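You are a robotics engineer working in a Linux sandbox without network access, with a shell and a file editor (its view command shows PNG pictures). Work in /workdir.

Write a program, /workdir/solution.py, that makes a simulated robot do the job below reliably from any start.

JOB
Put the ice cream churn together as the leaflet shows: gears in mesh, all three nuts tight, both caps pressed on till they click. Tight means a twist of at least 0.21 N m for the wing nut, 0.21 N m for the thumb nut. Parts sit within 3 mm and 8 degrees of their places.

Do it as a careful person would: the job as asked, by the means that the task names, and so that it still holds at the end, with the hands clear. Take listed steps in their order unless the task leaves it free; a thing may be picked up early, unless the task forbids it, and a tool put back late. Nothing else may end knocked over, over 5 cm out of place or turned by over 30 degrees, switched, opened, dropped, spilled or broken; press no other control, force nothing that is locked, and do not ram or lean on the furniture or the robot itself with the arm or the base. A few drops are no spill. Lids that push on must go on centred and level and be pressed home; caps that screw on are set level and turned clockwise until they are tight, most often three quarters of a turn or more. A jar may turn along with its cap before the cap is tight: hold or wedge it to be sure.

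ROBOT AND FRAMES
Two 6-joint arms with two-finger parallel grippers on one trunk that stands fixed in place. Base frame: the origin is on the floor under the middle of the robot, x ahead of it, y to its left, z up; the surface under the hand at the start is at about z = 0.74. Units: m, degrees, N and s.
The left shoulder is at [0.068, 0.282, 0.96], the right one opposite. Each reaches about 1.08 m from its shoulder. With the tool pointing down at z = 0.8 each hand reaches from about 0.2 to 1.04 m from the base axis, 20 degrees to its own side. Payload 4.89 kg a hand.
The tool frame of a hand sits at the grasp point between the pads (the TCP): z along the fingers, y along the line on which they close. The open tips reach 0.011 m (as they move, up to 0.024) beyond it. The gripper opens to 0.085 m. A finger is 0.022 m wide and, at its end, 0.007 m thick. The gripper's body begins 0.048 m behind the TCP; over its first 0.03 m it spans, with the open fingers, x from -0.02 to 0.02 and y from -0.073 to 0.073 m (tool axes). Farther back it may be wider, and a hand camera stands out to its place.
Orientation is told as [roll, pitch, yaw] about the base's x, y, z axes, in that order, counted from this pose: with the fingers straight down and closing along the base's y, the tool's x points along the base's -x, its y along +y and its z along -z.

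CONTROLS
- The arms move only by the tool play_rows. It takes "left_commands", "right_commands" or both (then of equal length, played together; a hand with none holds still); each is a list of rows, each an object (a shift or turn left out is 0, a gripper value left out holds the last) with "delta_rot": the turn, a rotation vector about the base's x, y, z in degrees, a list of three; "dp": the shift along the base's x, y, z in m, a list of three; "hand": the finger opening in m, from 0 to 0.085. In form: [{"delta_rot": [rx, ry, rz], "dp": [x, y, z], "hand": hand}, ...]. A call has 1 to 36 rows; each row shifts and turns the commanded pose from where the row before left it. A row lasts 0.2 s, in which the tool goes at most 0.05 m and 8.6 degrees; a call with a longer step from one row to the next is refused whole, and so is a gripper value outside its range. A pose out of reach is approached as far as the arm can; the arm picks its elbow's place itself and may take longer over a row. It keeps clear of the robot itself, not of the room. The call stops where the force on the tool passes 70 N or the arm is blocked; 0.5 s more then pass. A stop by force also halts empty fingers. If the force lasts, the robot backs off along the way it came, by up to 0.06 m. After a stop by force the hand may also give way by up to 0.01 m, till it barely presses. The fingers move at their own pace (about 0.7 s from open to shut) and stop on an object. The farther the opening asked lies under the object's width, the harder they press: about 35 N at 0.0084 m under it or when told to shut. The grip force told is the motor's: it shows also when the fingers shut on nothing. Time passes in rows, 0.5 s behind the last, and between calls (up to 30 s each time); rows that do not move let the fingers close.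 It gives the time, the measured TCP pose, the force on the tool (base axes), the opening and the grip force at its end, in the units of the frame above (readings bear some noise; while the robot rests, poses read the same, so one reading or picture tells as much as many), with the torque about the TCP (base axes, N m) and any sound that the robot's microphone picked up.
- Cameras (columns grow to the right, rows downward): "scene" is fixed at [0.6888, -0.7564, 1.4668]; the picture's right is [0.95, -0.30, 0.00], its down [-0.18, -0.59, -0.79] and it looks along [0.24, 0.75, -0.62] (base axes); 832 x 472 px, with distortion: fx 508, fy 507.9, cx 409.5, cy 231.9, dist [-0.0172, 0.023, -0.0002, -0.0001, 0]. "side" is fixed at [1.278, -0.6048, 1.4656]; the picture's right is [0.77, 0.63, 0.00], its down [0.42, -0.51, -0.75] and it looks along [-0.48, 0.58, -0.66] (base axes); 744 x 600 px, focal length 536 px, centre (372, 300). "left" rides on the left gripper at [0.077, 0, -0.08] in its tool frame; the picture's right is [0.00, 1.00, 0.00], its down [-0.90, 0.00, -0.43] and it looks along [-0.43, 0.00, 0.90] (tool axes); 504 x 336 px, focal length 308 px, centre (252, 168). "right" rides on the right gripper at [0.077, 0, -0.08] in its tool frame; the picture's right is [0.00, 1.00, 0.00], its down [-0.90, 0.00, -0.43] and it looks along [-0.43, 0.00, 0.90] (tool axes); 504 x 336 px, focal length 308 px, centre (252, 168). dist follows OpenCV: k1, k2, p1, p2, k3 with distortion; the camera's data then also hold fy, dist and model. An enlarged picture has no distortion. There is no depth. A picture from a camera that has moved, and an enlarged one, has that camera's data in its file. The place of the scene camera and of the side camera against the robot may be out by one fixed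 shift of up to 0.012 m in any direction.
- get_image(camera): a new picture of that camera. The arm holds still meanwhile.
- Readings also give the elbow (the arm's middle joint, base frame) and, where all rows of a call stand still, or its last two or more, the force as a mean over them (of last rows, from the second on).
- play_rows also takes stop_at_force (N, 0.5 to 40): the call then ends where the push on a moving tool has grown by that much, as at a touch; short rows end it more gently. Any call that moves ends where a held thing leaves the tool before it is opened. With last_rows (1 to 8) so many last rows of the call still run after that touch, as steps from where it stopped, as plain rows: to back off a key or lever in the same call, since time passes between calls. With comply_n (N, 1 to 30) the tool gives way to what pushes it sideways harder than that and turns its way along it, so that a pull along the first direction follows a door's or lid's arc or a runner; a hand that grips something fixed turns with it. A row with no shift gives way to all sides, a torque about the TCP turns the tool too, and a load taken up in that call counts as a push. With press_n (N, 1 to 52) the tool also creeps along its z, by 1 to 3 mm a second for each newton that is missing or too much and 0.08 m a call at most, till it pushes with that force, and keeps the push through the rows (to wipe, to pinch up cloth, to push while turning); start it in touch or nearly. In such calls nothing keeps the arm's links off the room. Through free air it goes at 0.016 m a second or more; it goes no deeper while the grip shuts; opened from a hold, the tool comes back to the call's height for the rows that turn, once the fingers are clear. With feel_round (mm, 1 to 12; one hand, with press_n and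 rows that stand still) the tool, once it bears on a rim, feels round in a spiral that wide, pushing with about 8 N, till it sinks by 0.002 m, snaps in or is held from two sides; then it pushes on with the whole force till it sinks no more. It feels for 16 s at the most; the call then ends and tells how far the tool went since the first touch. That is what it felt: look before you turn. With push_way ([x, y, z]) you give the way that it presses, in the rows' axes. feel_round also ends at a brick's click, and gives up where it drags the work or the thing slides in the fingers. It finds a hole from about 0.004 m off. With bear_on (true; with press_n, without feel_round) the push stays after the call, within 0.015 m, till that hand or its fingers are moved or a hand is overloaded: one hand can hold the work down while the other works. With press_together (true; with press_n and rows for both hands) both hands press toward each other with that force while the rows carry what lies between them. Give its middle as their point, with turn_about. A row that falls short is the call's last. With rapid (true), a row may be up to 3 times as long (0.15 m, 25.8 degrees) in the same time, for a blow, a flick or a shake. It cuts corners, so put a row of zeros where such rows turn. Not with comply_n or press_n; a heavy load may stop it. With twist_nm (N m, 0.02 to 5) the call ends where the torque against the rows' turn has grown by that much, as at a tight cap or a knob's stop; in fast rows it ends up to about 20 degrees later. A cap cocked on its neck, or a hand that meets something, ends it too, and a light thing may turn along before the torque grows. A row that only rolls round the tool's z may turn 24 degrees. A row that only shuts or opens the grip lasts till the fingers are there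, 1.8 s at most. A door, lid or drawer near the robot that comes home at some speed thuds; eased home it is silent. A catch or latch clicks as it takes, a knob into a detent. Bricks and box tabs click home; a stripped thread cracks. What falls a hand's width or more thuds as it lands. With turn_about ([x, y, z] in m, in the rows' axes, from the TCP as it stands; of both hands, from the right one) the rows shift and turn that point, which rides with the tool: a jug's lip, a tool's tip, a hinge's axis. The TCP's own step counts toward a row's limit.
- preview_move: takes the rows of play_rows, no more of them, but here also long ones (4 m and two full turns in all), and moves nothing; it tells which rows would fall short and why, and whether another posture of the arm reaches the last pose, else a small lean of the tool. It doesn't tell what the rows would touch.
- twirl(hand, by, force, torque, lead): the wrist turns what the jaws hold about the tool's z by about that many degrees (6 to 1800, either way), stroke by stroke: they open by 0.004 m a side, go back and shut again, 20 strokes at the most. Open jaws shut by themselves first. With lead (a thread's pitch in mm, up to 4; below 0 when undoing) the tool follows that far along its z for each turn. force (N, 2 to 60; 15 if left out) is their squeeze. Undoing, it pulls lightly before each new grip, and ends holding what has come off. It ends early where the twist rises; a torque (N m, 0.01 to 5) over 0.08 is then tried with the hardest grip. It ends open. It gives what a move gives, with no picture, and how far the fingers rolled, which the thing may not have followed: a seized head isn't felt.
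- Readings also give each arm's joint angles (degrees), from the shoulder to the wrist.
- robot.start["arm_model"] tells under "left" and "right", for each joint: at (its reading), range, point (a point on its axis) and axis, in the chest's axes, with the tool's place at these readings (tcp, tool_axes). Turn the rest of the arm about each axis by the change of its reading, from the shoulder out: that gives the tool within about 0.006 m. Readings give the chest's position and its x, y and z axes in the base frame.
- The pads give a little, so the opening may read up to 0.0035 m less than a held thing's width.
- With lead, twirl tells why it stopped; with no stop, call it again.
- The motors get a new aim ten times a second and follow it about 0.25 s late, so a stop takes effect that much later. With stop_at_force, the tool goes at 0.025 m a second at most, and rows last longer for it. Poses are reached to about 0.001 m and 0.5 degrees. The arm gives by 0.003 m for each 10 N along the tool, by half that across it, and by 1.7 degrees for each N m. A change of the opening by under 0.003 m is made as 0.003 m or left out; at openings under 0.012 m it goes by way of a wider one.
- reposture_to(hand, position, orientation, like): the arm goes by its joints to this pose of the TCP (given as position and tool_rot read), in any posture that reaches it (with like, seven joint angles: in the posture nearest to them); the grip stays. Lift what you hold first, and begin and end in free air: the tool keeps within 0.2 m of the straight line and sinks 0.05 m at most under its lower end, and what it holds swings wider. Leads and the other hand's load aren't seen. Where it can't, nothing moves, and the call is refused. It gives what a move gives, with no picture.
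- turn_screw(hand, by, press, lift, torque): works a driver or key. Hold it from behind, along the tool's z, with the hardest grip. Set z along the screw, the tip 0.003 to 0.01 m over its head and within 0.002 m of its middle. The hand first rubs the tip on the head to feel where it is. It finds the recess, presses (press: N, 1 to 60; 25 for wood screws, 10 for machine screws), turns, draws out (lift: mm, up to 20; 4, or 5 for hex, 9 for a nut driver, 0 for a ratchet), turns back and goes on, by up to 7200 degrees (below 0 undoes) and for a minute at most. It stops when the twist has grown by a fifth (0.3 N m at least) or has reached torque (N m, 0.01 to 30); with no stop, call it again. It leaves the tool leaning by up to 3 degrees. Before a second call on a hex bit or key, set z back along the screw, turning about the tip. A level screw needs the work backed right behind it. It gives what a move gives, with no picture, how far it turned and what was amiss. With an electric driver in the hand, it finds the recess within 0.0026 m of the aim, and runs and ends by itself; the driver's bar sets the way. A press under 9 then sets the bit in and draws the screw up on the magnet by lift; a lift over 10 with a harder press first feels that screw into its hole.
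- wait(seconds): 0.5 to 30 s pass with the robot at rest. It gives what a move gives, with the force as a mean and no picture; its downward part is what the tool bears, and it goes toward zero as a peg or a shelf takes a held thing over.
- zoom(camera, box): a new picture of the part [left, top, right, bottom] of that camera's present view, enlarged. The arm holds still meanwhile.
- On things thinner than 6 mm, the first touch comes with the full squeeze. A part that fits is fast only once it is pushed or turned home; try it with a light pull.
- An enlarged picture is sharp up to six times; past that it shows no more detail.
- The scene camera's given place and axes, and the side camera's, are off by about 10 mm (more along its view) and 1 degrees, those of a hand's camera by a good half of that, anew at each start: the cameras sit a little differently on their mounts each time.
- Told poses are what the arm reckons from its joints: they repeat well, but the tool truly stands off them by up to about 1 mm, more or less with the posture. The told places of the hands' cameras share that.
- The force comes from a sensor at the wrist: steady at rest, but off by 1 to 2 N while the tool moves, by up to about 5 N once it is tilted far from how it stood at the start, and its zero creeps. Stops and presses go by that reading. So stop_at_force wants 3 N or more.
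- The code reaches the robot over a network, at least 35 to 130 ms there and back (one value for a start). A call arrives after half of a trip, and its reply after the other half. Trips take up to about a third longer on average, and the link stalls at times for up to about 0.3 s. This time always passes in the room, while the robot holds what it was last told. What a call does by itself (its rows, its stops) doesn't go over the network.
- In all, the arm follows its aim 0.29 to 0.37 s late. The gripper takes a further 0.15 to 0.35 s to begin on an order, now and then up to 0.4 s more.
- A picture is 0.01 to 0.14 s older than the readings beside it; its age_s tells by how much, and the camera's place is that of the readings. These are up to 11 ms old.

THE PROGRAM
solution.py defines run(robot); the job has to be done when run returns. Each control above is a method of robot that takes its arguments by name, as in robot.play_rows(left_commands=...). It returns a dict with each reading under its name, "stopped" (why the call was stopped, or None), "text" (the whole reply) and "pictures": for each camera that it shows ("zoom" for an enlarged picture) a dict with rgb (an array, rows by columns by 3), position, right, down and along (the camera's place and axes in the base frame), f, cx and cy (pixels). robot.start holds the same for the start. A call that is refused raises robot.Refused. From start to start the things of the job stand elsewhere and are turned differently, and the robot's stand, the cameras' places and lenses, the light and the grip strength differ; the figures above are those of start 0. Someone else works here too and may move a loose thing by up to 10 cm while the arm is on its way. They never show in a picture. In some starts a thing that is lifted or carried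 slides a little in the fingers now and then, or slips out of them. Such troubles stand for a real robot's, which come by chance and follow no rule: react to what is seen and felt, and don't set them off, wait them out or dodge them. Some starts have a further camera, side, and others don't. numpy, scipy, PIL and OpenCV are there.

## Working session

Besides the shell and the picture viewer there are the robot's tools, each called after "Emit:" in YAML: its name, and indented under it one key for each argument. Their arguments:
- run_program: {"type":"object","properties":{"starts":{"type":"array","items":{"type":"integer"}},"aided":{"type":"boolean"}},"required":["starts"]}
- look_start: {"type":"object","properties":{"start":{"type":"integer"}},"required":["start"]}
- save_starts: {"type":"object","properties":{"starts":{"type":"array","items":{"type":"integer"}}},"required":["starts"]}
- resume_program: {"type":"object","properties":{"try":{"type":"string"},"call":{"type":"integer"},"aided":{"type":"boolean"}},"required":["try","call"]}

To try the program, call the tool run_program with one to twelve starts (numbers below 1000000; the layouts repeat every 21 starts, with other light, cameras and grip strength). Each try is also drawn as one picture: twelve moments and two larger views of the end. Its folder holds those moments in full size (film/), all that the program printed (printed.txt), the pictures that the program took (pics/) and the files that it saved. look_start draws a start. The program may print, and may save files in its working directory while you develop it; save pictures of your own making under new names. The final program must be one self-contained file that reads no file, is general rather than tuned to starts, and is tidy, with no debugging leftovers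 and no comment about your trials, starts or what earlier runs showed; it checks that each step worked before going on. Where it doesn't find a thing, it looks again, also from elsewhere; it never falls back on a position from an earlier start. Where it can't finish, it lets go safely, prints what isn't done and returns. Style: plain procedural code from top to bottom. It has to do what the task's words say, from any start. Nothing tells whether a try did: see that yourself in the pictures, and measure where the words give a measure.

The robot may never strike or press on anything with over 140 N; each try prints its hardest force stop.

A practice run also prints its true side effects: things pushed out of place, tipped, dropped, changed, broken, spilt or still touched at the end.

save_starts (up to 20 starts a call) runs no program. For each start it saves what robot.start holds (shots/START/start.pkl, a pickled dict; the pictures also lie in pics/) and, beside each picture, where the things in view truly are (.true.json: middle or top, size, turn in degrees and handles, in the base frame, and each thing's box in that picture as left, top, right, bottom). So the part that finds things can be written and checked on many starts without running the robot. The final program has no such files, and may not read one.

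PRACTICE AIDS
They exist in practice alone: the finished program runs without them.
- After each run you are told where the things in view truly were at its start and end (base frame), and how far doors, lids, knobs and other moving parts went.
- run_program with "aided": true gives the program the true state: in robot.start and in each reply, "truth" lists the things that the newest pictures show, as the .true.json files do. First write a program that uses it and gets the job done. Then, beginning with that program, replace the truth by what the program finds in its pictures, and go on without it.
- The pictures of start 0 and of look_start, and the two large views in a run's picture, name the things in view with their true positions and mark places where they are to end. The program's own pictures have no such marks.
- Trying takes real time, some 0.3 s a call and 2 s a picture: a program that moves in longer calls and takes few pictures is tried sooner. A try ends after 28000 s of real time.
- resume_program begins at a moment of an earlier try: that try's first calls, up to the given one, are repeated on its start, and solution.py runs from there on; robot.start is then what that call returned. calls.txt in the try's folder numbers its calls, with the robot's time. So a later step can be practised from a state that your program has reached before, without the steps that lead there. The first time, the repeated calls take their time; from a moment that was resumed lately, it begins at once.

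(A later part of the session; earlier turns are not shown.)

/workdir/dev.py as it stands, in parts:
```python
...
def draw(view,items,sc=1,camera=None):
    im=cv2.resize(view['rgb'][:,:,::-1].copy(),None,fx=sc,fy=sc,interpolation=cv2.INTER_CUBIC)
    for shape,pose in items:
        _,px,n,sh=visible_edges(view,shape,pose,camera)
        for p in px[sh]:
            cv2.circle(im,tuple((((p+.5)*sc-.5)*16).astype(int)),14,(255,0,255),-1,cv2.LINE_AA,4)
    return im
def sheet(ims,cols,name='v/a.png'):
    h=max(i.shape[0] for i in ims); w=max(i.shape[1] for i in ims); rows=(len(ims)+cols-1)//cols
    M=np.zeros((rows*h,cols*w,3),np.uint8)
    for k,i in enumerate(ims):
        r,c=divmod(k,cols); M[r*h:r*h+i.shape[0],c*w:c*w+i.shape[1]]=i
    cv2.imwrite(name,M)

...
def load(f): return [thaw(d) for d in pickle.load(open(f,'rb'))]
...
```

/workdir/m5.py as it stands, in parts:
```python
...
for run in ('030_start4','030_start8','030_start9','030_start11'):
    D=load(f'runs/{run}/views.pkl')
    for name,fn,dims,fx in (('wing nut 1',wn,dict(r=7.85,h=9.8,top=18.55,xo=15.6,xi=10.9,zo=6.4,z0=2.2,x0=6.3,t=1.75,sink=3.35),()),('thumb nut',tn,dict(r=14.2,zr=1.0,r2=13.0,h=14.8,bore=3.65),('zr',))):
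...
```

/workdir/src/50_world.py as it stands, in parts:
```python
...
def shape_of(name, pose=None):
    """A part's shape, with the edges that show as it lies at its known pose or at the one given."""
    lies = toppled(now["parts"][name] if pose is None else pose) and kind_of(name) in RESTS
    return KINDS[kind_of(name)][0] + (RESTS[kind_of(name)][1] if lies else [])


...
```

```bash
cd /workdir && ls runs | tail -4 && grep -v "^  guesses\|settle\|NEWS\|slide \|TRUTH\|truth" runs/033_start16/log.txt | cut -c1-170 | head -150
```

```text
032_start16
033_start16
034_start13
035_start15
  #468 lie can 0.44 [1066. -275.  785.] lean 91 from [1052. -257.  788.] 90 3s
  #474 lie can 0.40 [1058. -430.  787.] lean 91 from [1046. -430.  788.] 90 2s
  #480 lie can 0.28 [1080. -380.  798.] lean 0 from [1072. -361.  799.] 0 2s
  #486 lie can 0.33 [1059. -284.  788.] lean 90 from [1078. -279.  799.] 0 2s
HUNTED can True
  #492 lie wing nut 2 0.42 [811. 326. 750.] lean 124 from [812. 326. 749.] 123 4s
  #498 lie wing nut 2 0.21 [ 814. -347.  748.] lean 89 from [ 807. -344.  750.] 0 3s
  #504 lie wing nut 2 0.27 [1059. -532.  748.] lean 68 from [1096. -548.  749.] 123 4s
  #510 lie wing nut 2 0.30 [1100. -365.  755.] lean 128 from [1135. -359.  750.] 180 3s
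HUNTED wing nut 2 True
CHECK hunted call 510 t 1353.2 real 458
UP thumb nut 178
  #524 took thumb nut right tilt 48 roll 74 op 0.0289 N 36.9
  #526 play_ {'stop_at_force': 4} r 1390.4 [0.6434, -0.2739, 0.7675] [-0.1, -41.4, -2.9] F [2.0, 0.9, 1.8] T [-0.09, 0.16, -0.09] op 0.0289 36.8 the force
  #535 lie thumb nut 0.65 [ 662. -269.  754.] lean 94 from [ 662. -273.  754.] 90 1s
  -> [ 654.6 -269.3  754.5] yaw 85.6 lean [ 4.4 57. ] 94
UP thumb nut 94
  #547 took thumb nut right tilt 56 roll 3 op 0.0268 N 36.5
  #549 play_ {'stop_at_force': 4} r 1432.9 [0.643, -0.2746, 0.7657] [0.1, -38.1, -0.1] F [1.2, -0.2, 1.0] T [0.01, 0.07, 0.02] op 0.0265 37.4 the force
  #558 lie thumb nut 0.62 [ 658. -273.  748.] lean 0 from [ 658. -274.  747.] 0 1s
  -> [ 658.1 -273.1  740.5] yaw 100.4 lean [0. 0.] 0
CHECK up thumb nut call 558 t 1448.6 real 532
UP shaft cap 90
  #570 took shaft cap right tilt 48 roll 3 op 0.0177 N 36.6
  #572 play_ {'stop_at_force': 4} r 1475.0 [0.6687, -0.2003, 0.7652] [-0.4, -42.6, 0.3] F [0.8, 1.6, 0.6] T [-0.15, 0.08, -0.15] op 0.0177 36.9 the force
  #581 lie shaft cap 0.86 [ 689. -201.  748.] lean 0 from [ 687. -200.  747.] 0 1s
  -> [ 688.6 -201.1  741. ] yaw 102.0 lean [0. 0.] 0
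CHECK up shaft cap call 581 t 1490.6 real 565
CHECK up grip cap call 581 t 1490.6 real 565
UP grip 90
  #595 took grip right tilt 48 roll -2 op 0.0239 N 37.0
  #597 play_ {'stop_at_force': 4} r 1519.9 [0.7769, -0.3002, 0.7765] [0.9, 42.3, 0.7] F [0.5, -1.9, -2.3] T [0.23, 0.34, -0.14] op 0.0239 37.0 the force
  #606 lie grip 0.80 [ 759. -300.  758.] lean 0 from [ 760. -300.  758.] 0 1s
  -> [ 759.  -299.6  740.1] yaw 0.0 lean [0. 0.] 0
CHECK up grip call 606 t 1535.2 real 598
UP crank 90
  #618 took crank right tilt 0 roll -72 op 0.0075 N 36.8
  #620 play_ {'stop_at_force': 4} r 1560.5 [0.837, -0.2882, 0.7658] [0.1, 0.3, -11.0] F [0.9, 0.0, -1.9] T [-0.01, 0.12, 0.02] op 0.0075 36.8 the force
  #629 lie crank 0.76 [ 835. -248.  757.] lean 90 from [ 836. -248.  756.] 90 8s
  -> [ 819.9 -216.9  756.9] yaw -100.1 lean [10.  56.4] 90
UP crank 90
  #643 took crank right tilt 0 roll 10 op 0.0075 N 36.9
  #645 play_ {'stop_at_force': 4} r 1604.8 [0.8362, -0.289, 0.7656] [0.0, -0.3, -11.2] F [1.1, -0.6, -0.3] T [0.07, 0.15, 0.02] op 0.0075 36.7 the force
  #654 lie crank 0.77 [ 833. -250.  757.] lean 90 from [ 835. -250.  756.] 90 9s
  -> [ 819.1 -218.8  756.9] yaw -101.0 lean [10.9 56.2] 90
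UP crank 90
  #668 took crank right tilt 0 roll 11 op 0.0075 N 36.8
  #670 play_ {'stop_at_force': 4} r 1651.0 [0.8382, -0.2893, 0.7657] [-0.5, 0.0, -11.5] F [0.5, -0.5, 0.8] T [0.06, 0.08, 0.02] op 0.0075 36.5 the force
  #679 lie crank 0.74 [ 835. -251.  757.] lean 90 from [ 836. -251.  756.] 90 9s
  -> [ 821.3 -219.6  756.8] yaw -101.1 lean [11.  56.2] 90
CHECK up crank call 679 t 1665.3 real 714
UP small gear 107
  #691 took small gear right tilt 48 roll -12 op 0.0281 N 36.6
  #693 play_ {'stop_at_force': 4} r 1702.8 [0.9106, -0.2439, 0.7726] [1.5, 58.5, -85.4] F [1.3, 0.2, -2.8] T [0.42, 0.05, 0.21] op 0.0281 37.6 the force
  #702 lie small gear 0.80 [ 910. -224.  769.] lean 0 from [ 910. -224.  769.] 0 4s
  -> [ 909.5 -224.1  740.5] yaw 22.5 lean [0. 0.] 0
CHECK up small gear call 702 t 1717.5 real 758
CHECK up large gear call 702 t 1717.5 real 758
UP slat 1 90
  #716 play_ {'stop_at_force': 8} l 1744.9 [0.7561, 0.4252, 0.7851] [0.8, -39.8, -1.8] F [2.5, -1.1, 2.3] T [0.18, 0.47, 0.0] op 0.0195 0.3 the force
Trouble the hand met something at the slat 1
  #747 lie slat 1 0.76 [811. 425. 747.] lean 90 from [812. 424. 747.] 90 2s
UP slat 1 90
  #761 play_ {'stop_at_force': 8} l 1845.8 [0.7601, 0.4237, 0.7813] [0.8, -40.1, -2.2] F [2.4, -1.2, 3.0] T [0.21, 0.5, -0.03] op 0.0195 0.1 the force
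Trouble the hand met something at the slat 1
  #791 lie slat 1 0.70 [811. 424. 747.] lean 90 from [812. 424. 747.] 90 2s
UP slat 1 90
  #811 took slat 1 left tilt 40 roll 12 op 0.006 N 35.2
  SLID slat 1 [24.5  0.3 -2.1] yaw 0.1 lean [  0.  -14.5]
  #817 play_ {'stop_at_force': 4} l 1958.0 [0.9133, 0.3983, 0.8531] [0.3, 35.2, 99.6] F [0.7, 0.3, 1.0] T [-0.08, 0.12, -0.02] op 0.006 35.3 the force
  #821 play_ {'stop_at_force': 4} l 1962.2 [0.9123, 0.3985, 0.853] [0.2, 35.2, 100.1] F [0.8, 0.4, 1.7] T [0.01, 0.11, -0.02] op 0.006 35.3 the force
  #825 play_ {'stop_at_force': 4} l 1966.6 [0.9131, 0.3977, 0.8529] [-0.2, 35.5, 99.9] F [0.1, 0.9, 0.8] T [-0.11, 0.04, 0.02] op 0.006 34.9 the force
  #829 play_ {'stop_at_force': 4} l 1970.9 [0.9127, 0.3982, 0.8531] [0.3, 35.2, 100.1] F [0.2, 0.8, 1.2] T [-0.06, 0.07, 0.0] op 0.006 35.3 the force
  #833 play_ {'stop_at_force': 4} l 1975.3 [0.912, 0.3976, 0.8529] [0.0, 35.4, 99.5] F [0.0, 0.3, 1.1] T [-0.03, 0.04, 0.03] op 0.006 35.7 the force
  #837 play_ {'stop_at_force': 4} l 1979.6 [0.9142, 0.3975, 0.8531] [-0.1, 35.4, 99.5] F [0.3, 0.7, 1.4] T [-0.05, 0.05, 0.0] op 0.006 34.8 the force
  #841 play_ {'stop_at_force': 4} l 1983.9 [0.9121, 0.3991, 0.8526] [-0.1, 35.4, 99.5] F [0.9, 1.4, 0.9] T [-0.15, 0.15, -0.06] op 0.006 34.7 the force
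  #845 play_ {'stop_at_force': 4} l 1988.2 [0.913, 0.3967, 0.8526] [-0.1, 35.4, 100.0] F [0.3, 0.5, 1.5] T [-0.04, 0.09, -0.01] op 0.006 36.0 the force
  #847 play_ {'stop_at_force': 4} l 1990.6 [0.9144, 0.3984, 0.8528] [0.0, 35.4, 100.0] F [0.6, 0.4, 1.2] T [-0.03, 0.11, -0.03] op 0.006 35.4 the force
  #851 play_ {'stop_at_force': 4} l 1994.9 [0.9121, 0.3984, 0.8525] [0.3, 35.1, 99.7] F [0.3, 0.5, 1.7] T [-0.08, 0.12, -0.02] op 0.006 35.4 the force
  #854 play_ {'stop_at_force': 4} l 1998.2 [0.9133, 0.396, 0.8526] [0.0, 35.4, 100.0] F [0.3, 0.4, 1.4] T [-0.04, 0.08, 0.01] op 0.006 35.1 the force
  #858 play_ {'stop_at_force': 4} l 2002.6 [0.9127, 0.3996, 0.8524] [0.0, 35.4, 99.5] F [0.7, 0.2, 1.1] T [0.0, 0.12, -0.01] op 0.006 35.2 the force
  #861 play_ {'stop_at_force': 4} l 2005.9 [0.9112, 0.3975, 0.8522] [-0.1, 35.4, 100.0] F [0.2, 0.1, 1.8] T [0.05, 0.05, 0.04] op 0.006 35.6 the force
  #865 play_ {'stop_at_force': 4} l 2010.3 [0.9141, 0.3981, 0.8523] [0.5, 35.4, 99.9] F [0.5, 0.2, 1.4] T [-0.01, 0.07, 0.0] op 0.006 35.5 the force
  #869 play_ {'stop_at_force': 4} l 2014.6 [0.912, 0.3982, 0.8522] [0.5, 35.4, 99.9] F [0.1, 0.7, 1.9] T [-0.02, 0.11, 0.0] op 0.006 35.1 the force
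  #872 play_ {'stop_at_force': 4} l 2018.0 [0.9129, 0.3962, 0.8524] [0.5, 35.4, 100.0] F [0.3, 0.7, 1.7] T [-0.04, 0.11, -0.01] op 0.006 36.1 the force
  #876 play_ {'stop_at_force': 4} l 2022.3 [0.9137, 0.399, 0.8519] [-0.3, 35.4, 99.5] F [0.2, 0.3, 1.0] T [-0.03, 0.04, 0.01] op 0.006 35.7 the force
  #880 play_ {'stop_at_force': 4} l 2026.6 [0.911, 0.3978, 0.8519] [0.5, 35.4, 100.0] F [-0.7, 1.0, 1.2] T [-0.14, 0.0, 0.05] op 0.006 35.3 the force
  #882 play_ {'stop_at_force': 4} l 2029.0 [0.9142, 0.3966, 0.852] [0.6, 35.4, 100.1] F [-0.1, 0.4, 1.1] T [-0.05, 0.03, 0.03] op 0.006 34.9 the force
  #884 play_ {'stop_at_force': 4} l 2031.3 [0.9129, 0.3997, 0.8519] [0.6, 35.5, 100.1] F [0.6, -0.1, 2.0] T [0.0, 0.12, -0.03] op 0.006 35.1 the force
  pecked slat 1 [-1.4 -0.1  5.7] yaw 0.0 lean [-0.3 -0.2] calls 71
  SLID slat 1 [12.9 -0.1 -7.6] yaw -0.0 lean [ 0.  -7.1]
Trouble there is nothing under the slat 1
  SLID slat 1 [-11.2  -0.1   6.6] yaw -0.0 lean [-0.1  7.1]
  #895 play_ {'stop_at_force': 4} l 2049.7 [0.7575, 0.4249, 0.7685] [0.0, -54.4, -0.8] F [2.1, -1.3, 2.7] T [0.11, 0.43, 0.04] op 0.006 35.5 the force
  pecked slat 1 [ 1.  -0.  -0.2] yaw -0.1 lean [-0.4 -0.3] calls 4
CHECK up slat 1 call 897 t 2052.1 real 1053
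UP slat 2 90
  #917 took slat 2 left tilt 40 roll -16 op 0.006 N 35.3
  #923 play_ {'stop_at_force': 4} l 2097.2 [0.9112, 0.4059, 0.8478] [0.3, 49.6, -79.9] F [-1.3, -0.9, 2.6] T [0.01, -0.12, -0.12] op 0.006 35.6 the force
  #927 play_ {'stop_at_force': 4} l 2101.6 [0.9103, 0.4065, 0.8468] [0.9, 49.8, -79.5] F [-0.9, -0.3, 0.9] T [-0.06, -0.1, -0.08] op 0.006 35.2 the force
  #931 play_ {'stop_at_force': 4} l 2106.5 [0.911, 0.4059, 0.8323] [0.3, 50.2, -79.9] F [-1.4, -0.2, 2.7] T [-0.2, -0.18, -0.14] op 0.006 35.6 the force
  pecked slat 2 [-0.2  0.5 -2.4] yaw 0.1 lean [ 0.2 -0.3] calls 12
  -> [907.1 426.2 745.9] yaw 99.7 lean [0. 0.] 0
CHECK up slat 2 call 933 t 2108.8 real 1099
UP dasher 70
  #953 play_ {} l 2145.2 [0.9072, 0.3672, 0.8245] [-0.4, 24.0, 98.2] F [0.3, 0.9, 0.6] T [-0.09, 0.08, -0.02] op 0.0 30.1 the held thing left the tool; the commanded pose
Trouble the left hand was stopped on its way: stopped in row 3 (left hand): the held thing left the tool; the commanded pose is now the measured one
Trouble: the dasher has slipped out of the fingers
  #983 lie dasher 0.68 [916. 348. 766.] lean 78 from [918. 348. 748.] 90 8s
UP dasher 78
  #1001 took dasher left tilt 24 roll -85 op 0.0099 N 37.4
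  #1007 play_ {'stop_at_force': 4} l 2271.7 [0.9521, 0.4108, 0.8662] [-0.5, -53.6, 2.6] F [2.5, -0.6, 2.6] T [0.07, 0.5, -0.05] op 0.0099 36.8 the force
  pecked dasher [-1.4 -0.2  0.1] yaw 0.1 lean [-0.1  0.6] calls 4
  -> [969.7 410.4 755.3] yaw 99.5 lean [0. 0.] 0
CHECK up dasher call 1009 t 2274.2 real 1324
CHECK up wing nut 1 call 1009 t 2274.2 real 1324
UP wing nut 2 124
  #1023 took wing nut 2 left tilt 0 roll -57 op 0.032 N 36.5
  #1025 play_ {'stop_at_force': 4} l 2300.1 [0.8053, 0.3496, 0.7651] [-0.4, 0.0, -2.0] F [-0.5, 0.1, 1.3] T [0.01, -0.05, 0.03] op 0.032 37.0 the force
  #1034 lie wing nut 2 0.42 [811. 349. 750.] lean 123 from [811. 349. 750.] 124 5s
Trouble the wing nut 2 did not stay where it was set down
  #1063 lie wing nut 2 0.42 [811. 349. 750.] lean 124 from [811. 349. 749.] 123 5s
  #1069 lie wing nut 2 0.44 [974. 386. 772.] lean 111 from [973. 387. 774.] 123 5s
  #1075 lie wing nut 2 0.33 [964. 437. 772.] lean 111 from [964. 443. 772.] 89 5s
  #1081 lie wing nut 2 0.25 [971. 413. 773.] lean 0 from [974. 411. 774.] 0 3s
UP wing nut 2 111
Trouble there is no room to take the wing nut 2
  #1110 lie wing nut 2 0.48 [811. 349. 750.] lean 123 from [811. 349. 749.] 123 5s
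  #1116 lie wing nut 2 0.31 [977. 380. 773.] lean 87 from [969. 366. 772.] 89 4s
  #1122 lie wing nut 2 0.33 [964. 438. 772.] lean 112 from [964. 437. 772.] 89 4s
  #1128 lie wing nut 2 0.31 [974. 378. 774.] lean 110 from [976. 385. 774.] 123 4s
UP wing nut 2 123
  #1140 took wing nut 2 left tilt 0 roll 7 op 0.032 N 37.2
  #1142 play_ {'stop_at_force': 4} l 2587.5 [0.7811, 0.3502, 0.7658] [0.0, -0.2, -1.7] F [-1.2, 0.1, 1.5] T [-0.02, -0.16, 0.04] op 0.032 36.8 the force
  #1151 lie wing nut 2 0.50 [786. 350. 750.] lean 123 from [785. 350. 750.] 123 4s
  -> [792.5 349.5 753.1] yaw -91.7 lean [ -1.3 -47.9] 123
CHECK up wing nut 2 call 1151 t 2601.6 real 1821
UP can 91
Trouble there is no room to take the can
  #1180 lie can 0.44 [1065. -316.  786.] lean 90 from [1049. -313.  788.] 90 3s
  #1186 lie can 0.30 [1084. -331.  788.] lean 90 from [1084. -331.  788.] 90 3s
  #1192 lie can 0.35 [1060. -431.  786.] lean 92 from [1058. -425.  788.] 90 3s
  #1198 lie can 0.31 [1062. -310.  787.] lean 90 from [1067. -303.  799.] 0 2s
UP can 90
Trouble there is no room to take the can
  #1227 lie can 0.41 [1056. -446.  808.] lean 114 from [1080. -407.  788.] 90 3s
  #1233 lie can 0.42 [1066. -288.  786.] lean 90 from [1052. -273.  788.] 90 3s
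  #1239 lie can 0.31 [1078. -378.  798.] lean 0 from [1075. -384.  799.] 0 2s
  #1245 lie can 0.44 [1066. -316.  784.] lean 90 from [1044. -308.  788.] 90 2s
UP can 90
```

```bash
cd /workdir && grep "guesses can" runs/03[345]*/log.txt | cut -c1-200; for r in 034_start13 035_start15; do echo == $r; grep "lie \|^UP\|^Troub\|took\|SLID\|pecked\|  ->" runs/$r/log.txt | cut -c1-110 | sed 's/  */ /g'; done
```

```text
runs/033_start16/log.txt:  guesses can [(1052, -257, 788, 90), (1046, -430, 788, 90), (1072, -361, 799, 0), (1078, -279, 799, 0), (1078, -230, 799, 0)] 49s
runs/033_start16/log.txt:  guesses can [(1049, -313, 788, 90), (1084, -331, 788, 90), (1058, -425, 788, 90), (1067, -303, 799, 0), (1072, -356, 799, 0)] 64s
runs/033_start16/log.txt:  guesses can [(1080, -407, 788, 90), (1052, -273, 788, 90), (1075, -384, 799, 0), (1044, -308, 788, 90), (1079, -356, 799, 0)] 57s
runs/034_start13/log.txt:  guesses can [(757, 456, 788, 90), (878, 513, 812, 90), (1126, 537, 799, 0), (1052, -334, 788, 90), (820, 394, 823, 0)] 32s
runs/034_start13/log.txt:  guesses can [(616, 502, 788, 90), (943, 465, 812, 90), (947, 407, 812, 90), (1067, -214, 788, 90), (869, 368, 812, 90)] 113s
runs/034_start13/log.txt:  guesses can [(1068, -212, 788, 90), (1053, -336, 788, 90), (1048, -378, 788, 90), (1098, -168, 799, 0), (1093, -229, 799, 0)] 74s
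runs/035_start15/log.txt:  guesses can [(935, 442, 812, 90), (1078, -198, 788, 90), (1073, -238, 788, 90), (1061, -342, 788, 90), (855, 407, 823, 0)] 32s
runs/035_start15/log.txt:  guesses can [(1071, -243, 788, 90), (1077, -496, 788, 90), (1083, -320, 799, 0), (1069, -351, 788, 90), (1101, -215, 799, 0)] 66s
runs/035_start15/log.txt:  guesses can [(1060, -381, 788, 90), (1072, -244, 788, 90), (1076, -497, 788, 90), (1072, -440, 799, 0), (1100, -200, 799, 0)] 71s
== 034_start13
 #299 lie can 0.65 [756. 455. 788.] lean 91 from [757. 456. 788.] 90 3s
 #305 lie dasher 0.75 [859. 543. 748.] lean 90 from [859. 543. 748.] 90 7s
 #311 lie slat 1 0.78 [759. 357. 742.] lean 90 from [760. 357. 743.] 90 2s
 #317 lie slat 2 0.71 [784. 377. 746.] lean 90 from [786. 376. 747.] 90 2s
 #323 lie large gear 0.95 [ 812. -393. 749.] lean 180 from [ 812. -393. 749.] 180 3s
 #329 lie small gear 0.77 [ 866. -368. 762.] lean 107 from [ 867. -369. 762.] 104 4s
 #335 lie crank 0.85 [ 804. -226. 768.] lean 0 from [ 804. -225. 768.] 0 8s
 #341 lie grip 0.79 [ 857. -302. 751.] lean 90 from [ 857. -302. 752.] 90 2s
 #347 lie thumb nut 0.70 [ 707. -285. 747.] lean 0 from [ 707. -284. 747.] 0 1s
 #353 lie shaft cap 0.75 [ 666. -273. 747.] lean 179 from [ 666. -273. 747.] 180 2s
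 #359 lie grip cap 0.78 [ 909. -351. 749.] lean 90 from [ 909. -351. 749.] 90 2s
 #365 lie wing nut 1 0.70 [741. 222. 749.] lean 0 from [741. 222. 749.] 0 3s
 #371 lie wing nut 2 0.75 [708. 366. 749.] lean 0 from [709. 365. 749.] 0 5s
UP shaft cap 179
 #385 took shaft cap right tilt 40 roll 52 op 0.0176 N 20.7
 #396 lie shaft cap 0.81 [ 661. -223. 749.] lean 90 from [ 660. -223. 749.] 90 2s
 -> [ 664.2 -228.8 748.9] yaw -148.5 lean [-48.8 -29.9] 90
UP shaft cap 90
 #409 took shaft cap right tilt 48 roll -101 op 0.0176 N 21.1
 #420 lie shaft cap 0.83 [ 660. -224. 747.] lean 0 from [ 660. -225. 747.] 0 2s
 -> [ 660. -223.8 740.2] yaw 90.1 lean [0. 0.] 0
UP grip cap 90
 #434 took grip cap right tilt 0 roll -2 op 0.0181 N 20.3
 #445 lie grip cap 0.79 [ 910. -254. 749.] lean 90 from [ 911. -253. 749.] 90 2s
 -> [ 903.6 -253.7 748.5] yaw 84.8 lean [ 5.2 57.1] 90
UP grip cap 90
 #459 took grip cap right tilt 0 roll 8 op 0.0176 N 20.7
 #470 lie grip cap 0.78 [ 910. -250. 749.] lean 90 from [ 910. -250. 749.] 90 2s
 -> [ 903.3 -249.8 748.5] yaw 84.6 lean [ 5.4 57. ] 90
UP grip cap 90
 #484 took grip cap right tilt 0 roll 8 op 0.0176 N 20.7
 #495 lie grip cap 0.79 [ 910. -249. 748.] lean 90 from [ 910. -250. 749.] 90 2s
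 -> [ 903.3 -249.1 748.5] yaw 84.4 lean [ 5.6 57. ] 90
UP grip 90
 #506 took grip right tilt 32 roll 52 op 0.0237 N 20.5
 #517 lie grip 0.81 [ 811. -300. 758.] lean 0 from [ 811. -299. 758.] 0 1s
 -> [ 810.7 -299.9 739.5] yaw -0.0 lean [0. 0.] 0
UP small gear 107
Trouble the hand missed the small gear
 #559 lie small gear 0.75 [ 866. -369. 761.] lean 107 from [ 866. -370. 762.] 104 4s
UP small gear 107
Trouble there is no room to take the small gear
 #588 lie small gear 0.78 [ 866. -369. 761.] lean 107 from [ 867. -370. 762.] 104 4s
UP small gear 107
Trouble there is no room to take the small gear
UP large gear 180
 #600 took large gear right tilt 56 roll 110 op 0.0644 N 20.2
 #611 lie large gear 0.27 [ 720. -399. 747.] lean 178 from [ 735. -400. 772.] 72 4s
Trouble the large gear did not stay where it was set down
 #646 lie large gear 0.96 [ 715. -399. 749.] lean 0 from [ 715. -398. 749.] 0 3s
UP slat 1 90
Trouble there is no room to take the slat 1
 #687 lie slat 1 0.74 [759. 357. 743.] lean 90 from [759. 357. 743.] 90 2s
UP slat 1 90
Trouble there is no room to take the slat 1
 #728 lie slat 1 0.73 [759. 357. 743.] lean 90 from [758. 357. 743.] 90 2s
UP slat 1 90
Trouble there is no room to take the slat 1
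UP slat 2 90
 #752 took slat 2 left tilt 32 roll 5 op 0.006 N 19.9
 SLID slat 2 [ 3.3 0.2 -0.8] yaw -0.1 lean [ 0.1 -8.9]
 pecked slat 2 [ 1.6 0. 11.7] yaw 0.0 lean [-0.2 0.1] calls 73
 pecked slat 2 [ 1.1 1.4 11.1] yaw -0.1 lean [-0.1 -0.1] calls 68
Trouble the slat 2 does not go in
 SLID slat 2 [-5.5 0.2 2.5] yaw 0.0 lean [0.1 5.8]
 pecked slat 2 [-6.2 2.2 -0. ] yaw -0.5 lean [-0.1 0.2] calls 66
UP slat 2 90
 #988 took slat 2 left tilt 32 roll 6 op 0.006 N 19.3
 SLID slat 2 [6.7 0.4 1.4] yaw -0.1 lean [0.2 0. ]
 pecked slat 2 [ 0.8 0.3 -0.4] yaw 0.1 lean [-0.1 -0.1] calls 4
 -> [867.8 423.4 747.5] yaw 95.3 lean [0. 0.] 0
UP dasher 90
 #1016 took dasher left tilt 48 roll -45 op 0.0099 N 21.0
Trouble the dasher sits askew in the fingers
 SLID dasher [ 1.3 -25.8 -6.8] yaw -0.2 lean [-14.1 -0.4]
UP dasher 89
 #1048 took dasher left tilt 48 roll -45 op 0.0099 N 20.7
Trouble the left hand was stopped on its way: stopped in row 5 (left hand): the held thing left the tool; the 
Trouble: the dasher has slipped out of the fingers
 #1091 lie dasher 0.73 [858. 587. 748.] lean 90 from [860. 587. 748.] 90 7s
UP dasher 90
 #1111 took dasher left tilt 48 roll -46 op 0.0099 N 21.0
 SLID dasher [ 1.2 -8.8 -0.4] yaw -0.1 lean [-4. -0.3]
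 pecked dasher [ 0. -1.3 -0.9] yaw 0.1 lean [-0. 0.] calls 4
 -> [929.7 402.1 754. ] yaw 96.6 lean [0. 0.] 0
UP can 91
Trouble the can is not where it was
 #1164 lie can 0.64 [616. 501. 788.] lean 91 from [616. 502. 788.] 90 2s
UP can 91
Trouble the hand missed the can
 #1218 lie can 0.37 [1078. -188. 782.] lean 92 from [1068. -212. 788.] 90 3s
 #1224 lie can 0.46 [1068. -335. 772.] lean 91 from [1053. -336. 788.] 90 3s
 #1230 lie can 0.29 [1061. -366. 787.] lean 90 from [1048. -378. 788.] 90 3s
 #1236 lie can 0.37 [1084. -173. 777.] lean 94 from [1098. -168. 799.] 0 3s
UP can 91
Trouble there is no room to take the can
== 035_start15
 #317 lie can 0.17 [926. 442. 810.] lean 91 from [935. 442. 812.] 90 4s
 #323 lie can 0.44 [1080. -244. 780.] lean 94 from [1078. -198. 788.] 90 4s
 #329 lie can 0.34 [1076. -244. 782.] lean 93 from [1073. -238. 788.] 90 3s
 #335 lie can 0.36 [1071. -354. 786.] lean 91 from [1061. -342. 788.] 90 3s
 #341 lie dasher 0.71 [918. 561. 748.] lean 90 from [917. 561. 748.] 90 6s
 #347 lie slat 1 0.68 [777. 348. 743.] lean 90 from [777. 348. 743.] 90 2s
 #353 lie slat 2 0.72 [772. 287. 743.] lean 90 from [773. 288. 743.] 90 2s
 #359 lie large gear 0.96 [ 839. -468. 748.] lean 180 from [ 840. -468. 749.] 180 3s
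 #365 lie small gear 0.71 [ 872. -346. 761.] lean 106 from [ 871. -347. 762.] 104 4s
 #371 lie crank 0.61 [ 828. -255. 755.] lean 96 from [ 827. -254. 755.] 96 10s
 #377 lie grip 0.84 [ 810. -400. 751.] lean 90 from [ 811. -400. 752.] 90 2s
 #383 lie thumb nut 0.62 [ 783. -203. 753.] lean 94 from [ 783. -201. 754.] 92 2s
 #389 lie shaft cap 0.72 [ 667. -199. 748.] lean 91 from [ 668. -199. 749.] 90 2s
 #395 lie grip cap 0.71 [ 718. -251. 746.] lean 179 from [ 718. -251. 747.] 180 1s
 #401 lie wing nut 1 0.68 [739. 468. 749.] lean 0 from [739. 469. 749.] 0 4s
 #407 lie wing nut 2 0.25 [808. 278. 750.] lean 179 from [809. 278. 748.] 89 3s
 #413 lie wing nut 2 0.07 [849. 404. 773.] lean 179 from [844. 418. 773.] 123 3s
 #419 lie wing nut 2 0.25 [896. 536. 749.] lean 123 from [906. 545. 749.] 0 3s
 #425 lie wing nut 2 0.21 [951. 506. 749.] lean 102 from [940. 499. 749.] 0 3s
UP thumb nut 94
 #439 took thumb nut right tilt 0 roll -19 op 0.0287 N 23.5
 #450 lie thumb nut 0.71 [ 760. -330. 753.] lean 95 from [ 760. -326. 754.] 95 1s
 -> [ 767.2 -330.9 753.4] yaw -97.0 lean [ -7. -56.6] 95
UP thumb nut 95
 #462 took thumb nut right tilt 48 roll 3 op 0.0287 N 23.7
 #473 lie thumb nut 0.76 [ 764. -329. 746.] lean 0 from [ 760. -327. 748.] 0 1s
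 -> [ 763.7 -328.6 738.8] yaw -0.0 lean [0. 0.] 0
UP shaft cap 91
 #485 took shaft cap right tilt 40 roll 1 op 0.0175 N 23.8
Trouble the right hand was stopped on its way: stopped in row 15 (right hand): the held thing left the tool; t
Trouble: the shaft cap has slipped out of the fingers
 #522 lie shaft cap 0.77 [ 646. -224. 746.] lean 0 from [ 647. -224. 747.] 0 2s
UP grip cap 179
 #536 took grip cap right tilt 48 roll 56 op 0.0175 N 23.7
 #547 lie grip cap 0.45 [ 728. -272. 747.] lean 7 from [ 709. -275. 749.] 90 2s
Trouble the grip cap did not stay where it was set down
 #583 lie grip cap 0.73 [ 728. -272. 746.] lean 179 from [ 727. -271. 749.] 90 2s
UP grip cap 179
 #596 took grip cap right tilt 48 roll 26 op 0.0182 N 23.9
 #607 lie grip cap 0.87 [ 703. -269. 748.] lean 90 from [ 711. -274. 749.] 90 2s
 -> [ 696.5 -269.4 747.6] yaw 92.0 lean [-2. 57.3] 90
UP grip cap 90
 #619 took grip cap right tilt 48 roll -1 op 0.0175 N 23.9
 #630 lie grip cap 0.80 [ 709. -252. 746.] lean 0 from [ 710. -250. 747.] 0 2s
 -> [ 708.9 -252.5 739.2] yaw -0.0 lean [0. 0.] 0
UP grip 90
 #642 took grip right tilt 48 roll 54 op 0.0238 N 24.1
 #653 lie grip 0.83 [ 734. -425. 757.] lean 0 from [ 733. -425. 758.] 0 1s
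 -> [ 733.8 -425.4 738.9] yaw -0.0 lean [0. 0.] 0
UP crank 96
 #667 took crank right tilt 32 roll 126 op 0.0079 N 23.4
 #678 lie crank 0.82 [ 783. -204. 768.] lean 0 from [ 784. -202. 768.] 0 8s
 -> [ 752.9 -203.9 739.8] yaw -0.7 lean [0. 0.] 0
UP small gear 106
 #690 took small gear right tilt 0 roll 50 op 0.0277 N 23.6
 #701 lie small gear 0.80 [ 910. -274. 761.] lean 107 from [ 910. -273. 762.] 106 4s
 -> [ 885.8 -274.2 762.6] yaw 106.1 lean [-5.5 54.6] 107
UP small gear 107
 #715 took small gear right tilt 0 roll -5 op 0.0277 N 23.5
 #726 lie small gear 0.79 [ 911. -275. 761.] lean 106 from [ 910. -276. 763.] 107 4s
 -> [ 886.7 -275.6 762.6] yaw 105.9 lean [-5. 54.8] 106
UP small gear 106
 #738 took small gear right tilt 0 roll -4 op 0.0277 N 23.5
 #749 lie small gear 0.78 [ 910. -274. 761.] lean 106 from [ 910. -275. 762.] 106 3s
 -> [ 886. -274.7 762.2] yaw 105.6 lean [-4.7 54.8] 106
UP large gear 180
 #761 took large gear right tilt 56 roll 38 op 0.0644 N 23.8
 #772 lie large gear 0.33 [ 764. -512. 754.] lean 156 from [ 785. -526. 772.] 72 4s
Trouble the large gear did not stay where it was set down
 #807 lie large gear 0.91 [ 764. -512. 748.] lean 0 from [ 764. -512. 749.] 0 3s
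UP slat 1 90
 #827 took slat 1 left tilt 40 roll -37 op 0.0139 N 23.6
 pecked slat 1 [ 0.5 -0.3 -0.1] yaw -0.1 lean [-0.1 -0.2] calls 3
 -> [878.1 384.6 748. ] yaw 71.0 lean [0. 0.] 0
UP slat 2 90
 #853 took slat 2 left tilt 40 roll -8 op 0.0139 N 23.7
 pecked slat 2 [-1.3 0.4 -0.5] yaw 0.2 lean [0.2 0.1] calls 4
 -> [894.6 432.7 747.7] yaw -108.5 lean [0. 0.] 0
UP dasher 90
 #880 took dasher left tilt 48 roll -83 op 0.0099 N 23.3
 SLID dasher [ 0.1 -19.9 0.8] yaw -0.1 lean [-8. -0.]
 pecked dasher [ 1. -0.2 -1.1] yaw 0.3 lean [ 0. -0.3] calls 4
 -> [940.9 390.3 754.1] yaw 71.5 lean [0. 0.] 0
 #917 lie wing nut 2 0.43 [821. 263. 747.] lean 90 from [820. 264. 748.] 89 4s
 #923 lie wing nut 2 0.21 [932. 363. 773.] lean 0 from [933. 369. 773.] 123 4s
 #929 lie wing nut 2 0.26 [950. 417. 770.] lean 122 from [951. 418. 772.] 89 4s
 #935 lie wing nut 2 0.18 [932. 359. 773.] lean 178 from [919. 349. 772.] 89 4s
UP wing nut 2 90
Trouble the hand missed the wing nut 2
 #977 lie wing nut 2 0.44 [828. 259. 748.] lean 90 from [828. 259. 748.] 89 5s
 #983 lie wing nut 2 0.23 [925. 362. 773.] lean 120 from [932. 368. 773.] 123 4s
 #989 lie wing nut 2 0.17 [933. 359. 775.] lean 96 from [941. 394. 773.] 0 4s
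 #995 lie wing nut 2 0.19 [950. 420. 774.] lean 99 from [948. 416. 773.] 123 4s
UP wing nut 2 90
 #1007 took wing nut 2 left tilt 48 roll 120 op 0.032 N 24.0
 #1018 lie wing nut 2 0.69 [833. 249. 749.] lean 0 from [833. 250. 749.] 0 4s
 -> [832.7 248.9 739.8] yaw 90.5 lean [0. 0.] 0
UP can 94
Trouble there is no room to take the can
 #1047 lie can 0.31 [1076. -241. 788.] lean 89 from [1071. -243. 788.] 90 3s
 #1053 lie can 0.30 [1074. -495. 788.] lean 91 from [1077. -496. 788.] 90 3s
 #1059 lie can 0.34 [1088. -307. 799.] lean 0 from [1083. -320. 799.] 0 2s
 #1065 lie can 0.36 [1064. -368. 785.] lean 90 from [1069. -351. 788.] 90 2s
 #1094 lie can 0.45 [1068. -369. 788.] lean 90 from [1060. -381. 788.] 90 3s
 #1100 lie can 0.36 [1076. -244. 782.] lean 93 from [1072. -244. 788.] 90 3s
 #1106 lie can 0.32 [1076. -498. 788.] lean 90 from [1076. -497. 788.] 90 3s
 #1112 lie can 0.29 [1090. -449. 799.] lean 0 from [1072. -440. 799.] 0 3s
UP can 90
Trouble there is no room to take the can
```

```bash
cd /workdir && grep "slide slat\|TRUTH.*slat\|slide dasher" runs/033_start16/log.txt runs/034_start13/log.txt | cut -c1-190 | cut -d: -f2- ; python3 - <<'E'
from dev import *
ims=[]
for run in ('033_start16','034_start13'):
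    D=[d for d in load(f'runs/{run}/views.pkl') if d['tag'].startswith('slide slat')]
    seen={}
    for d in D: seen.setdefault(d['call'],d)
    for c,d in seen.items():
        im=draw(d,[(shape_of(d['name'],d['pose']),d['pose'])],0.8); cv2.putText(im,f"{run[:3]} {c} {d['tag']}",(3,12),0,.45,(0,255,255)); ims.append(im)
sheet(ims[:16],4)
E
```

```text
  #810 slide slat 1 0.87 [-0.09  0.   -0.17] [-0.01 -0.33 -0.01] op 0.006
   TRUTH take slat 1 off [-2.   0.  -0.1] tilt 90 yaw -88.0 est [858.  422.9 747.1] yaw -105.5 lean [ -1.4 -57.3]
  #813 slide slat 1 0.80 [ 0.38 -0.16 -0.54] [-0.01 -0.07 -0.1 ] op 0.006
  #813 slide slat 1 0.84 [-1.33 -0.23  9.14] [ 0.02 16.73 -0.02] op 0.006
  #813 slide slat 1 0.72 [-2.96 -0.26  5.29] [ 0.02 -1.24 -0.02] op 0.006
  #813 slide slat 1 0.68 [-2.89 -0.21  4.94] [-0.01 -2.07 -0.1 ] op 0.006
  #813 slide slat 1 0.54 [-1.03 -0.25 10.89] [ 0.02 12.88 -0.01] op 0.006
  #813 slide slat 1 0.72 [-2.45 -0.25  4.43] [ 0.02 -0.97 -0.02] op 0.006
  #813 slide slat 1 0.97 [-1.43 -0.23  8.11] [ 0.02 14.34 -0.04] op 0.006
   TRUTH regard slat 1 off [-2.5 13.3  5.1] tilt 0 yaw 100.0 est [920.6 353.5 770.3] yaw -80.1 lean [-14.3  -2.8]
  #886 slide slat 1 0.47 [0.48 0.27 0.38] [-0.03 -0.49  0.04] op 0.006
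  #886 slide slat 1 0.60 [-3.79  0.4   6.65] [-0.06  0.19  0.05] op 0.006
  #886 slide slat 1 0.53 [-3.88  0.36  8.16] [-0.04 -1.43  0.05] op 0.006
  #886 slide slat 1 0.42 [-0.98  0.42  3.31] [-0.08  1.41  0.02] op 0.006
  #886 slide slat 1 0.67 [-3.47  0.07  9.11] [-0.02  6.8   0.01] op 0.006
  #886 slide slat 1 0.38 [-0.82  0.35  3.31] [-0.06  2.89  0.02] op 0.006
  #886 slide slat 1 0.52 [-1.35  0.13  4.59] [-0.08  4.25 -0.05] op 0.006
   TRUTH regard slat 1 off [-3.5 19.7 17.1] tilt 18 yaw 99.0 est [918.4 364.7 763.2] yaw -80.3 lean [-7.1 -1.2]
  #891 slide slat 1 0.73 [-0.23  0.   -0.27] [-0.05 -0.41 -0.09] op 0.006
  #891 slide slat 1 0.70 [-1.49 -0.02  2.03] [-0.05 -0.42 -0.1 ] op 0.006
  #891 slide slat 1 0.64 [ 1.76  0.08 -3.91] [-0.05 -0.44 -0.06] op 0.006
  #891 slide slat 1 0.77 [ 0.53  0.01 -1.39] [-0.05 -2.94 -0.07] op 0.006
  #891 slide slat 1 0.81 [ 3.73 -0.01 -6.51] [-0.04 -7.4  -0.06] op 0.006
  #891 slide slat 1 0.76 [ 2.58 -0.01 -4.87] [-0.09 -4.54 -0.11] op 0.006
  #891 slide slat 1 0.73 [ 0.98 -0.   -1.71] [-0.06 -6.89 -0.08] op 0.006
   TRUTH regard slat 1 off [-14.4   0.5  12.9] tilt 115 yaw 178.0 est [851.  423.5 782.6] yaw -2.8 lean [ -1.3 -56.9]
  #916 slide slat 2 0.83 [ 0.18  0.03 -0.48] [-0.01 -0.03 -0.04] op 0.006
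   TRUTH take slat 2 off [-2.7 -0.7 -0. ] tilt 90 yaw -22.0 est [876.3 523.  747.2] yaw 21.9 lean [ 29.6 -49.1]
  #919 slide slat 2 0.85 [ 0.39  0.16 -0.73] [-0.02  0.31 -0.02] op 0.006
  #919 slide slat 2 0.36 [-8.37  0.02 10.7 ] [  0.   -22.48   0.01] op 0.006
  #919 slide slat 2 0.77 [-4.7   0.13 12.6 ] [-0.02 14.17  0.02] op 0.006
  #919 slide slat 2 0.40 [-9.05  0.02 11.87] [  0.   -24.     0.03] op 0.006
  #919 slide slat 2 0.44 [-10.24   0.06  14.33] [  0.   -19.52   0.03] op 0.006
  #919 slide slat 2 0.38 [-10.41   0.03  14.83] [  0.   -18.01   0.02] op 0.006
  #919 slide slat 2 0.45 [-10.3    0.08  14.3 ] [  0.   -20.99   0.03] op 0.006
   TRUTH regard slat 2 off [0.  0.1 2.4] tilt 1 yaw 100.0 est [908.1 427.  770.6] yaw 99.7 lean [ 0.1 -0.2]
  #952 slide dasher 0.52 [-0.44  0.02 -0.03] [-0.    1.41 -0.01] op 0.0096
  #1000 slide dasher 0.85 [-0.3   0.01  0.64] [-0.01  0.31 -0.01] op 0.0099
  #1003 slide dasher 0.79 [-0.64  0.01  0.87] [-0.    0.51 -0.03] op 0.0099
  #751 slide slat 2 0.91 [-0.04 -0.01  0.07] [ 0.01 -0.12 -0.  ] op 0.006
   TRUTH take slat 2 off [-25.5 -21.4  -3.4] tilt 90 yaw -77.0 est [739.5 377.  746.4] yaw -44.5 lean [-0.6 57.3]
  #754 slide slat 2 0.85 [0.15 0.07 0.33] [-0.03 -0.3   0.17] op 0.006
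  #754 slide slat 2 0.87 [ 3.66  0.11 -2.14] [-0.02 -5.66  0.1 ] op 0.006
  #754 slide slat 2 0.89 [ 4.75  0.11 -3.54] [-0.02 -7.06  0.1 ] op 0.006
  #754 slide slat 2 0.91 [ 6.37  0.09 -5.54] [-0.03 -9.02  0.11] op 0.006
  #754 slide slat 2 0.87 [ 2.6   0.07 -0.75] [-0.02 -4.25  0.11] op 0.006
  #754 slide slat 2 0.89 [ 7.07  0.08 -6.19] [-0.03 -9.92  0.11] op 0.006
  #754 slide slat 2 0.88 [1.61 0.03 0.73] [-0.03 -2.88  0.12] op 0.006
   TRUTH regard slat 2 off [0.4 2.7 1.1] tilt 179 yaw -85.0 est [866.8 425.4 769.4] yaw 95.2 lean [9.  1.1]
  #829 slide slat 2 0.91 [0.07 0.05 0.05] [0.02 0.07 0.02] op 0.006
  #829 slide slat 2 0.93 [-1.15  0.02  2.94] [0.01 1.64 0.01] op 0.006
  #829 slide slat 2 0.87 [-2.3  -0.04  5.17] [0.   3.22 0.01] op 0.006
  #829 slide slat 2 0.86 [-0.49  0.01  2.66] [ 0.01  0.44 -0.  ] op 0.006
  #829 slide slat 2 0.89 [-2.66  0.03  1.28] [-0.    4.67  0.03] op 0.006
  #829 slide slat 2 0.86 [-3.28  0.    2.07] [-0.01  5.96  0.05] op 0.006
  #829 slide slat 2 0.79 [-5.63 -0.09  9.37] [-0.01  9.18  0.03] op 0.006
   TRUTH regard slat 2 off [0.7 0.7 3.2] tilt 167 yaw -84.0 est [868.5 422.2 770.8] yaw 95.4 lean [-0.1 -0.3]
  #900 slide slat 2 0.72 [ 0.28  0.15 -0.06] [-0.03  0.22  0.12] op 0.006
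  #900 slide slat 2 0.82 [-2.53  0.11  0.41] [-0.04  5.01  0.1 ] op 0.006
  #900 slide slat 2 0.79 [-0.98  0.13 -1.74] [-0.04  2.64  0.12] op 0.006
  #900 slide slat 2 0.82 [-2.85  0.09  0.56] [-0.04  5.7   0.11] op 0.006
  #900 slide slat 2 0.82 [-4.08  0.06  2.6 ] [-0.04  7.78  0.1 ] op 0.006
  #900 slide slat 2 0.81 [ 0.41  0.15 -3.11] [-0.04  0.48  0.13] op 0.006
  #900 slide slat 2 0.81 [-5.45  0.08  3.91] [-0.05 10.6   0.14] op 0.006
   TRUTH regard slat 2 off [ 1.4 -0.9 -0.3] tilt 75 yaw -3.0 est [713.8 378.2 815.4] yaw 179.1 lean [ 0.3 57.1]
  #987 slide slat 2 0.69 [-0.07 -0.01  0.02] [ 0.02 -0.04 -0.02] op 0.006
   TRUTH take slat 2 off [-25.2 -24.5  -9.1] tilt 90 yaw -78.0 est [739.2 379.5 752.3] yaw -105.3 lean [ 0.1 57.3]
  #990 slide slat 2 0.68 [-0.63  0.19  0.39] [-0.02 -0.59  0.13] op 0.006
  #990 slide slat 2 0.91 [ 5.43  0.09 -3.67] [ -0.03 -13.81   0.1 ] op 0.006
  #990 slide slat 2 0.91 [-4.86  0.05  5.01] [-0.06 -0.02  0.22] op 0.006
  #990 slide slat 2 0.89 [ 0.5  -0.14  9.92] [-0.   -9.42  0.01] op 0.006
  #990 slide slat 2 0.90 [-2.71  0.13  1.5 ] [-0.05 -3.09  0.19] op 0.006
  #990 slide slat 2 0.84 [-0.89 -0.14  9.72] [-0.01 -7.52  0.03] op 0.006
  #990 slide slat 2 0.84 [-4.92 -0.01 10.85] [-0.02 -1.29  0.07] op 0.006
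   TRUTH regard slat 2 off [ 1.2 -1.   0.8] tilt 179 yaw -85.0 est [866.6 427.9 771.2] yaw 95.2 lean [-0.1  0.3]
  #1015 slide dasher 0.87 [-0.06 -0.01  0.09] [ 0.01 -0.05  0.  ] op 0.0099
  #1018 slide dasher 0.12 [ 0.51 -0.03  0.96] [ 0.02 -1.05 -0.01] op 0.0097
  #1018 slide dasher 0.17 [-12.26  -0.07  -7.54] [  0.04 -15.32  -0.15] op 0.0097
  #1018 slide dasher 0.19 [-11.8   -0.05  -7.7 ] [ -0.02 -13.96   0.11] op 0.0097
  #1018 slide dasher 0.21 [-9.31 -0.06 -8.36] [ -0.02 -16.92   0.09] op 0.0097
  #1018 slide dasher 0.18 [-10.63  -0.04  -1.3 ] [  0.   -24.07  -0.03] op 0.0097
  #1018 slide dasher 0.16 [-11.9   -0.05 -12.9 ] [-0.01 -8.55  0.1 ] op 0.0097
  #1018 slide dasher 0.16 [-12.08  -0.08  -0.92] [ -0.   -22.67   0.  ] op 0.0097
  #1021 slide dasher 0.34 [0.63 0.03 1.34] [-0.03 -1.29  0.08] op 0.0099
  #1021 slide dasher 0.58 [11.73  0.37  5.62] [ -0.16 -14.27   0.33] op 0.0099
  #1021 slide dasher 0.52 [10.25  0.3   6.85] [ -0.23 -11.04   0.45] op 0.0099
  #1021 slide dasher 0.56 [8.52 0.26 8.16] [-0.21 -9.84  0.47] op 0.0099
  #1021 slide dasher 0.57 [11.89  0.38  5.58] [ -0.15 -14.42   0.32] op 0.0099
  #1021 slide dasher 0.52 [6.96 0.21 9.58] [-0.21 -8.76  0.44] op 0.0099
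  #1021 slide dasher 0.50 [ 5.66  0.07 11.86] [-0.15 -7.94  0.36] op 0.0099
  #1047 slide dasher 0.74 [-0.5  -0.07  2.7 ] [ 0.   -0.35  0.02] op 0.0099
  #1110 slide dasher 0.86 [-0.25 -0.03  0.44] [0.01 0.09 0.02] op 0.0099
  #1113 slide dasher 0.47 [-0.84  0.38  1.04] [-0.16 -0.22  0.33] op 0.0099
  #1113 slide dasher 0.80 [-0.76  0.42  2.28] [-0.19 -3.11  0.34] op 0.0099
  #1113 slide dasher 0.83 [0.48 0.47 1.2 ] [-0.18 -3.95  0.32] op 0.0099
  #1113 slide dasher 0.78 [-1.89  0.34  3.53] [-0.19 -2.36  0.37] op 0.0099
  #1113 slide dasher 0.79 [ 1.51  0.46 -0.22] [-0.16 -4.59  0.31] op 0.0099
  #1113 slide dasher 0.66 [-3.51  0.19  6.62] [-0.14 -1.51  0.32] op 0.0099
  #1113 slide dasher 0.63 [-4.6   0.11  8.49] [-0.09 -0.89  0.26] op 0.0099
```

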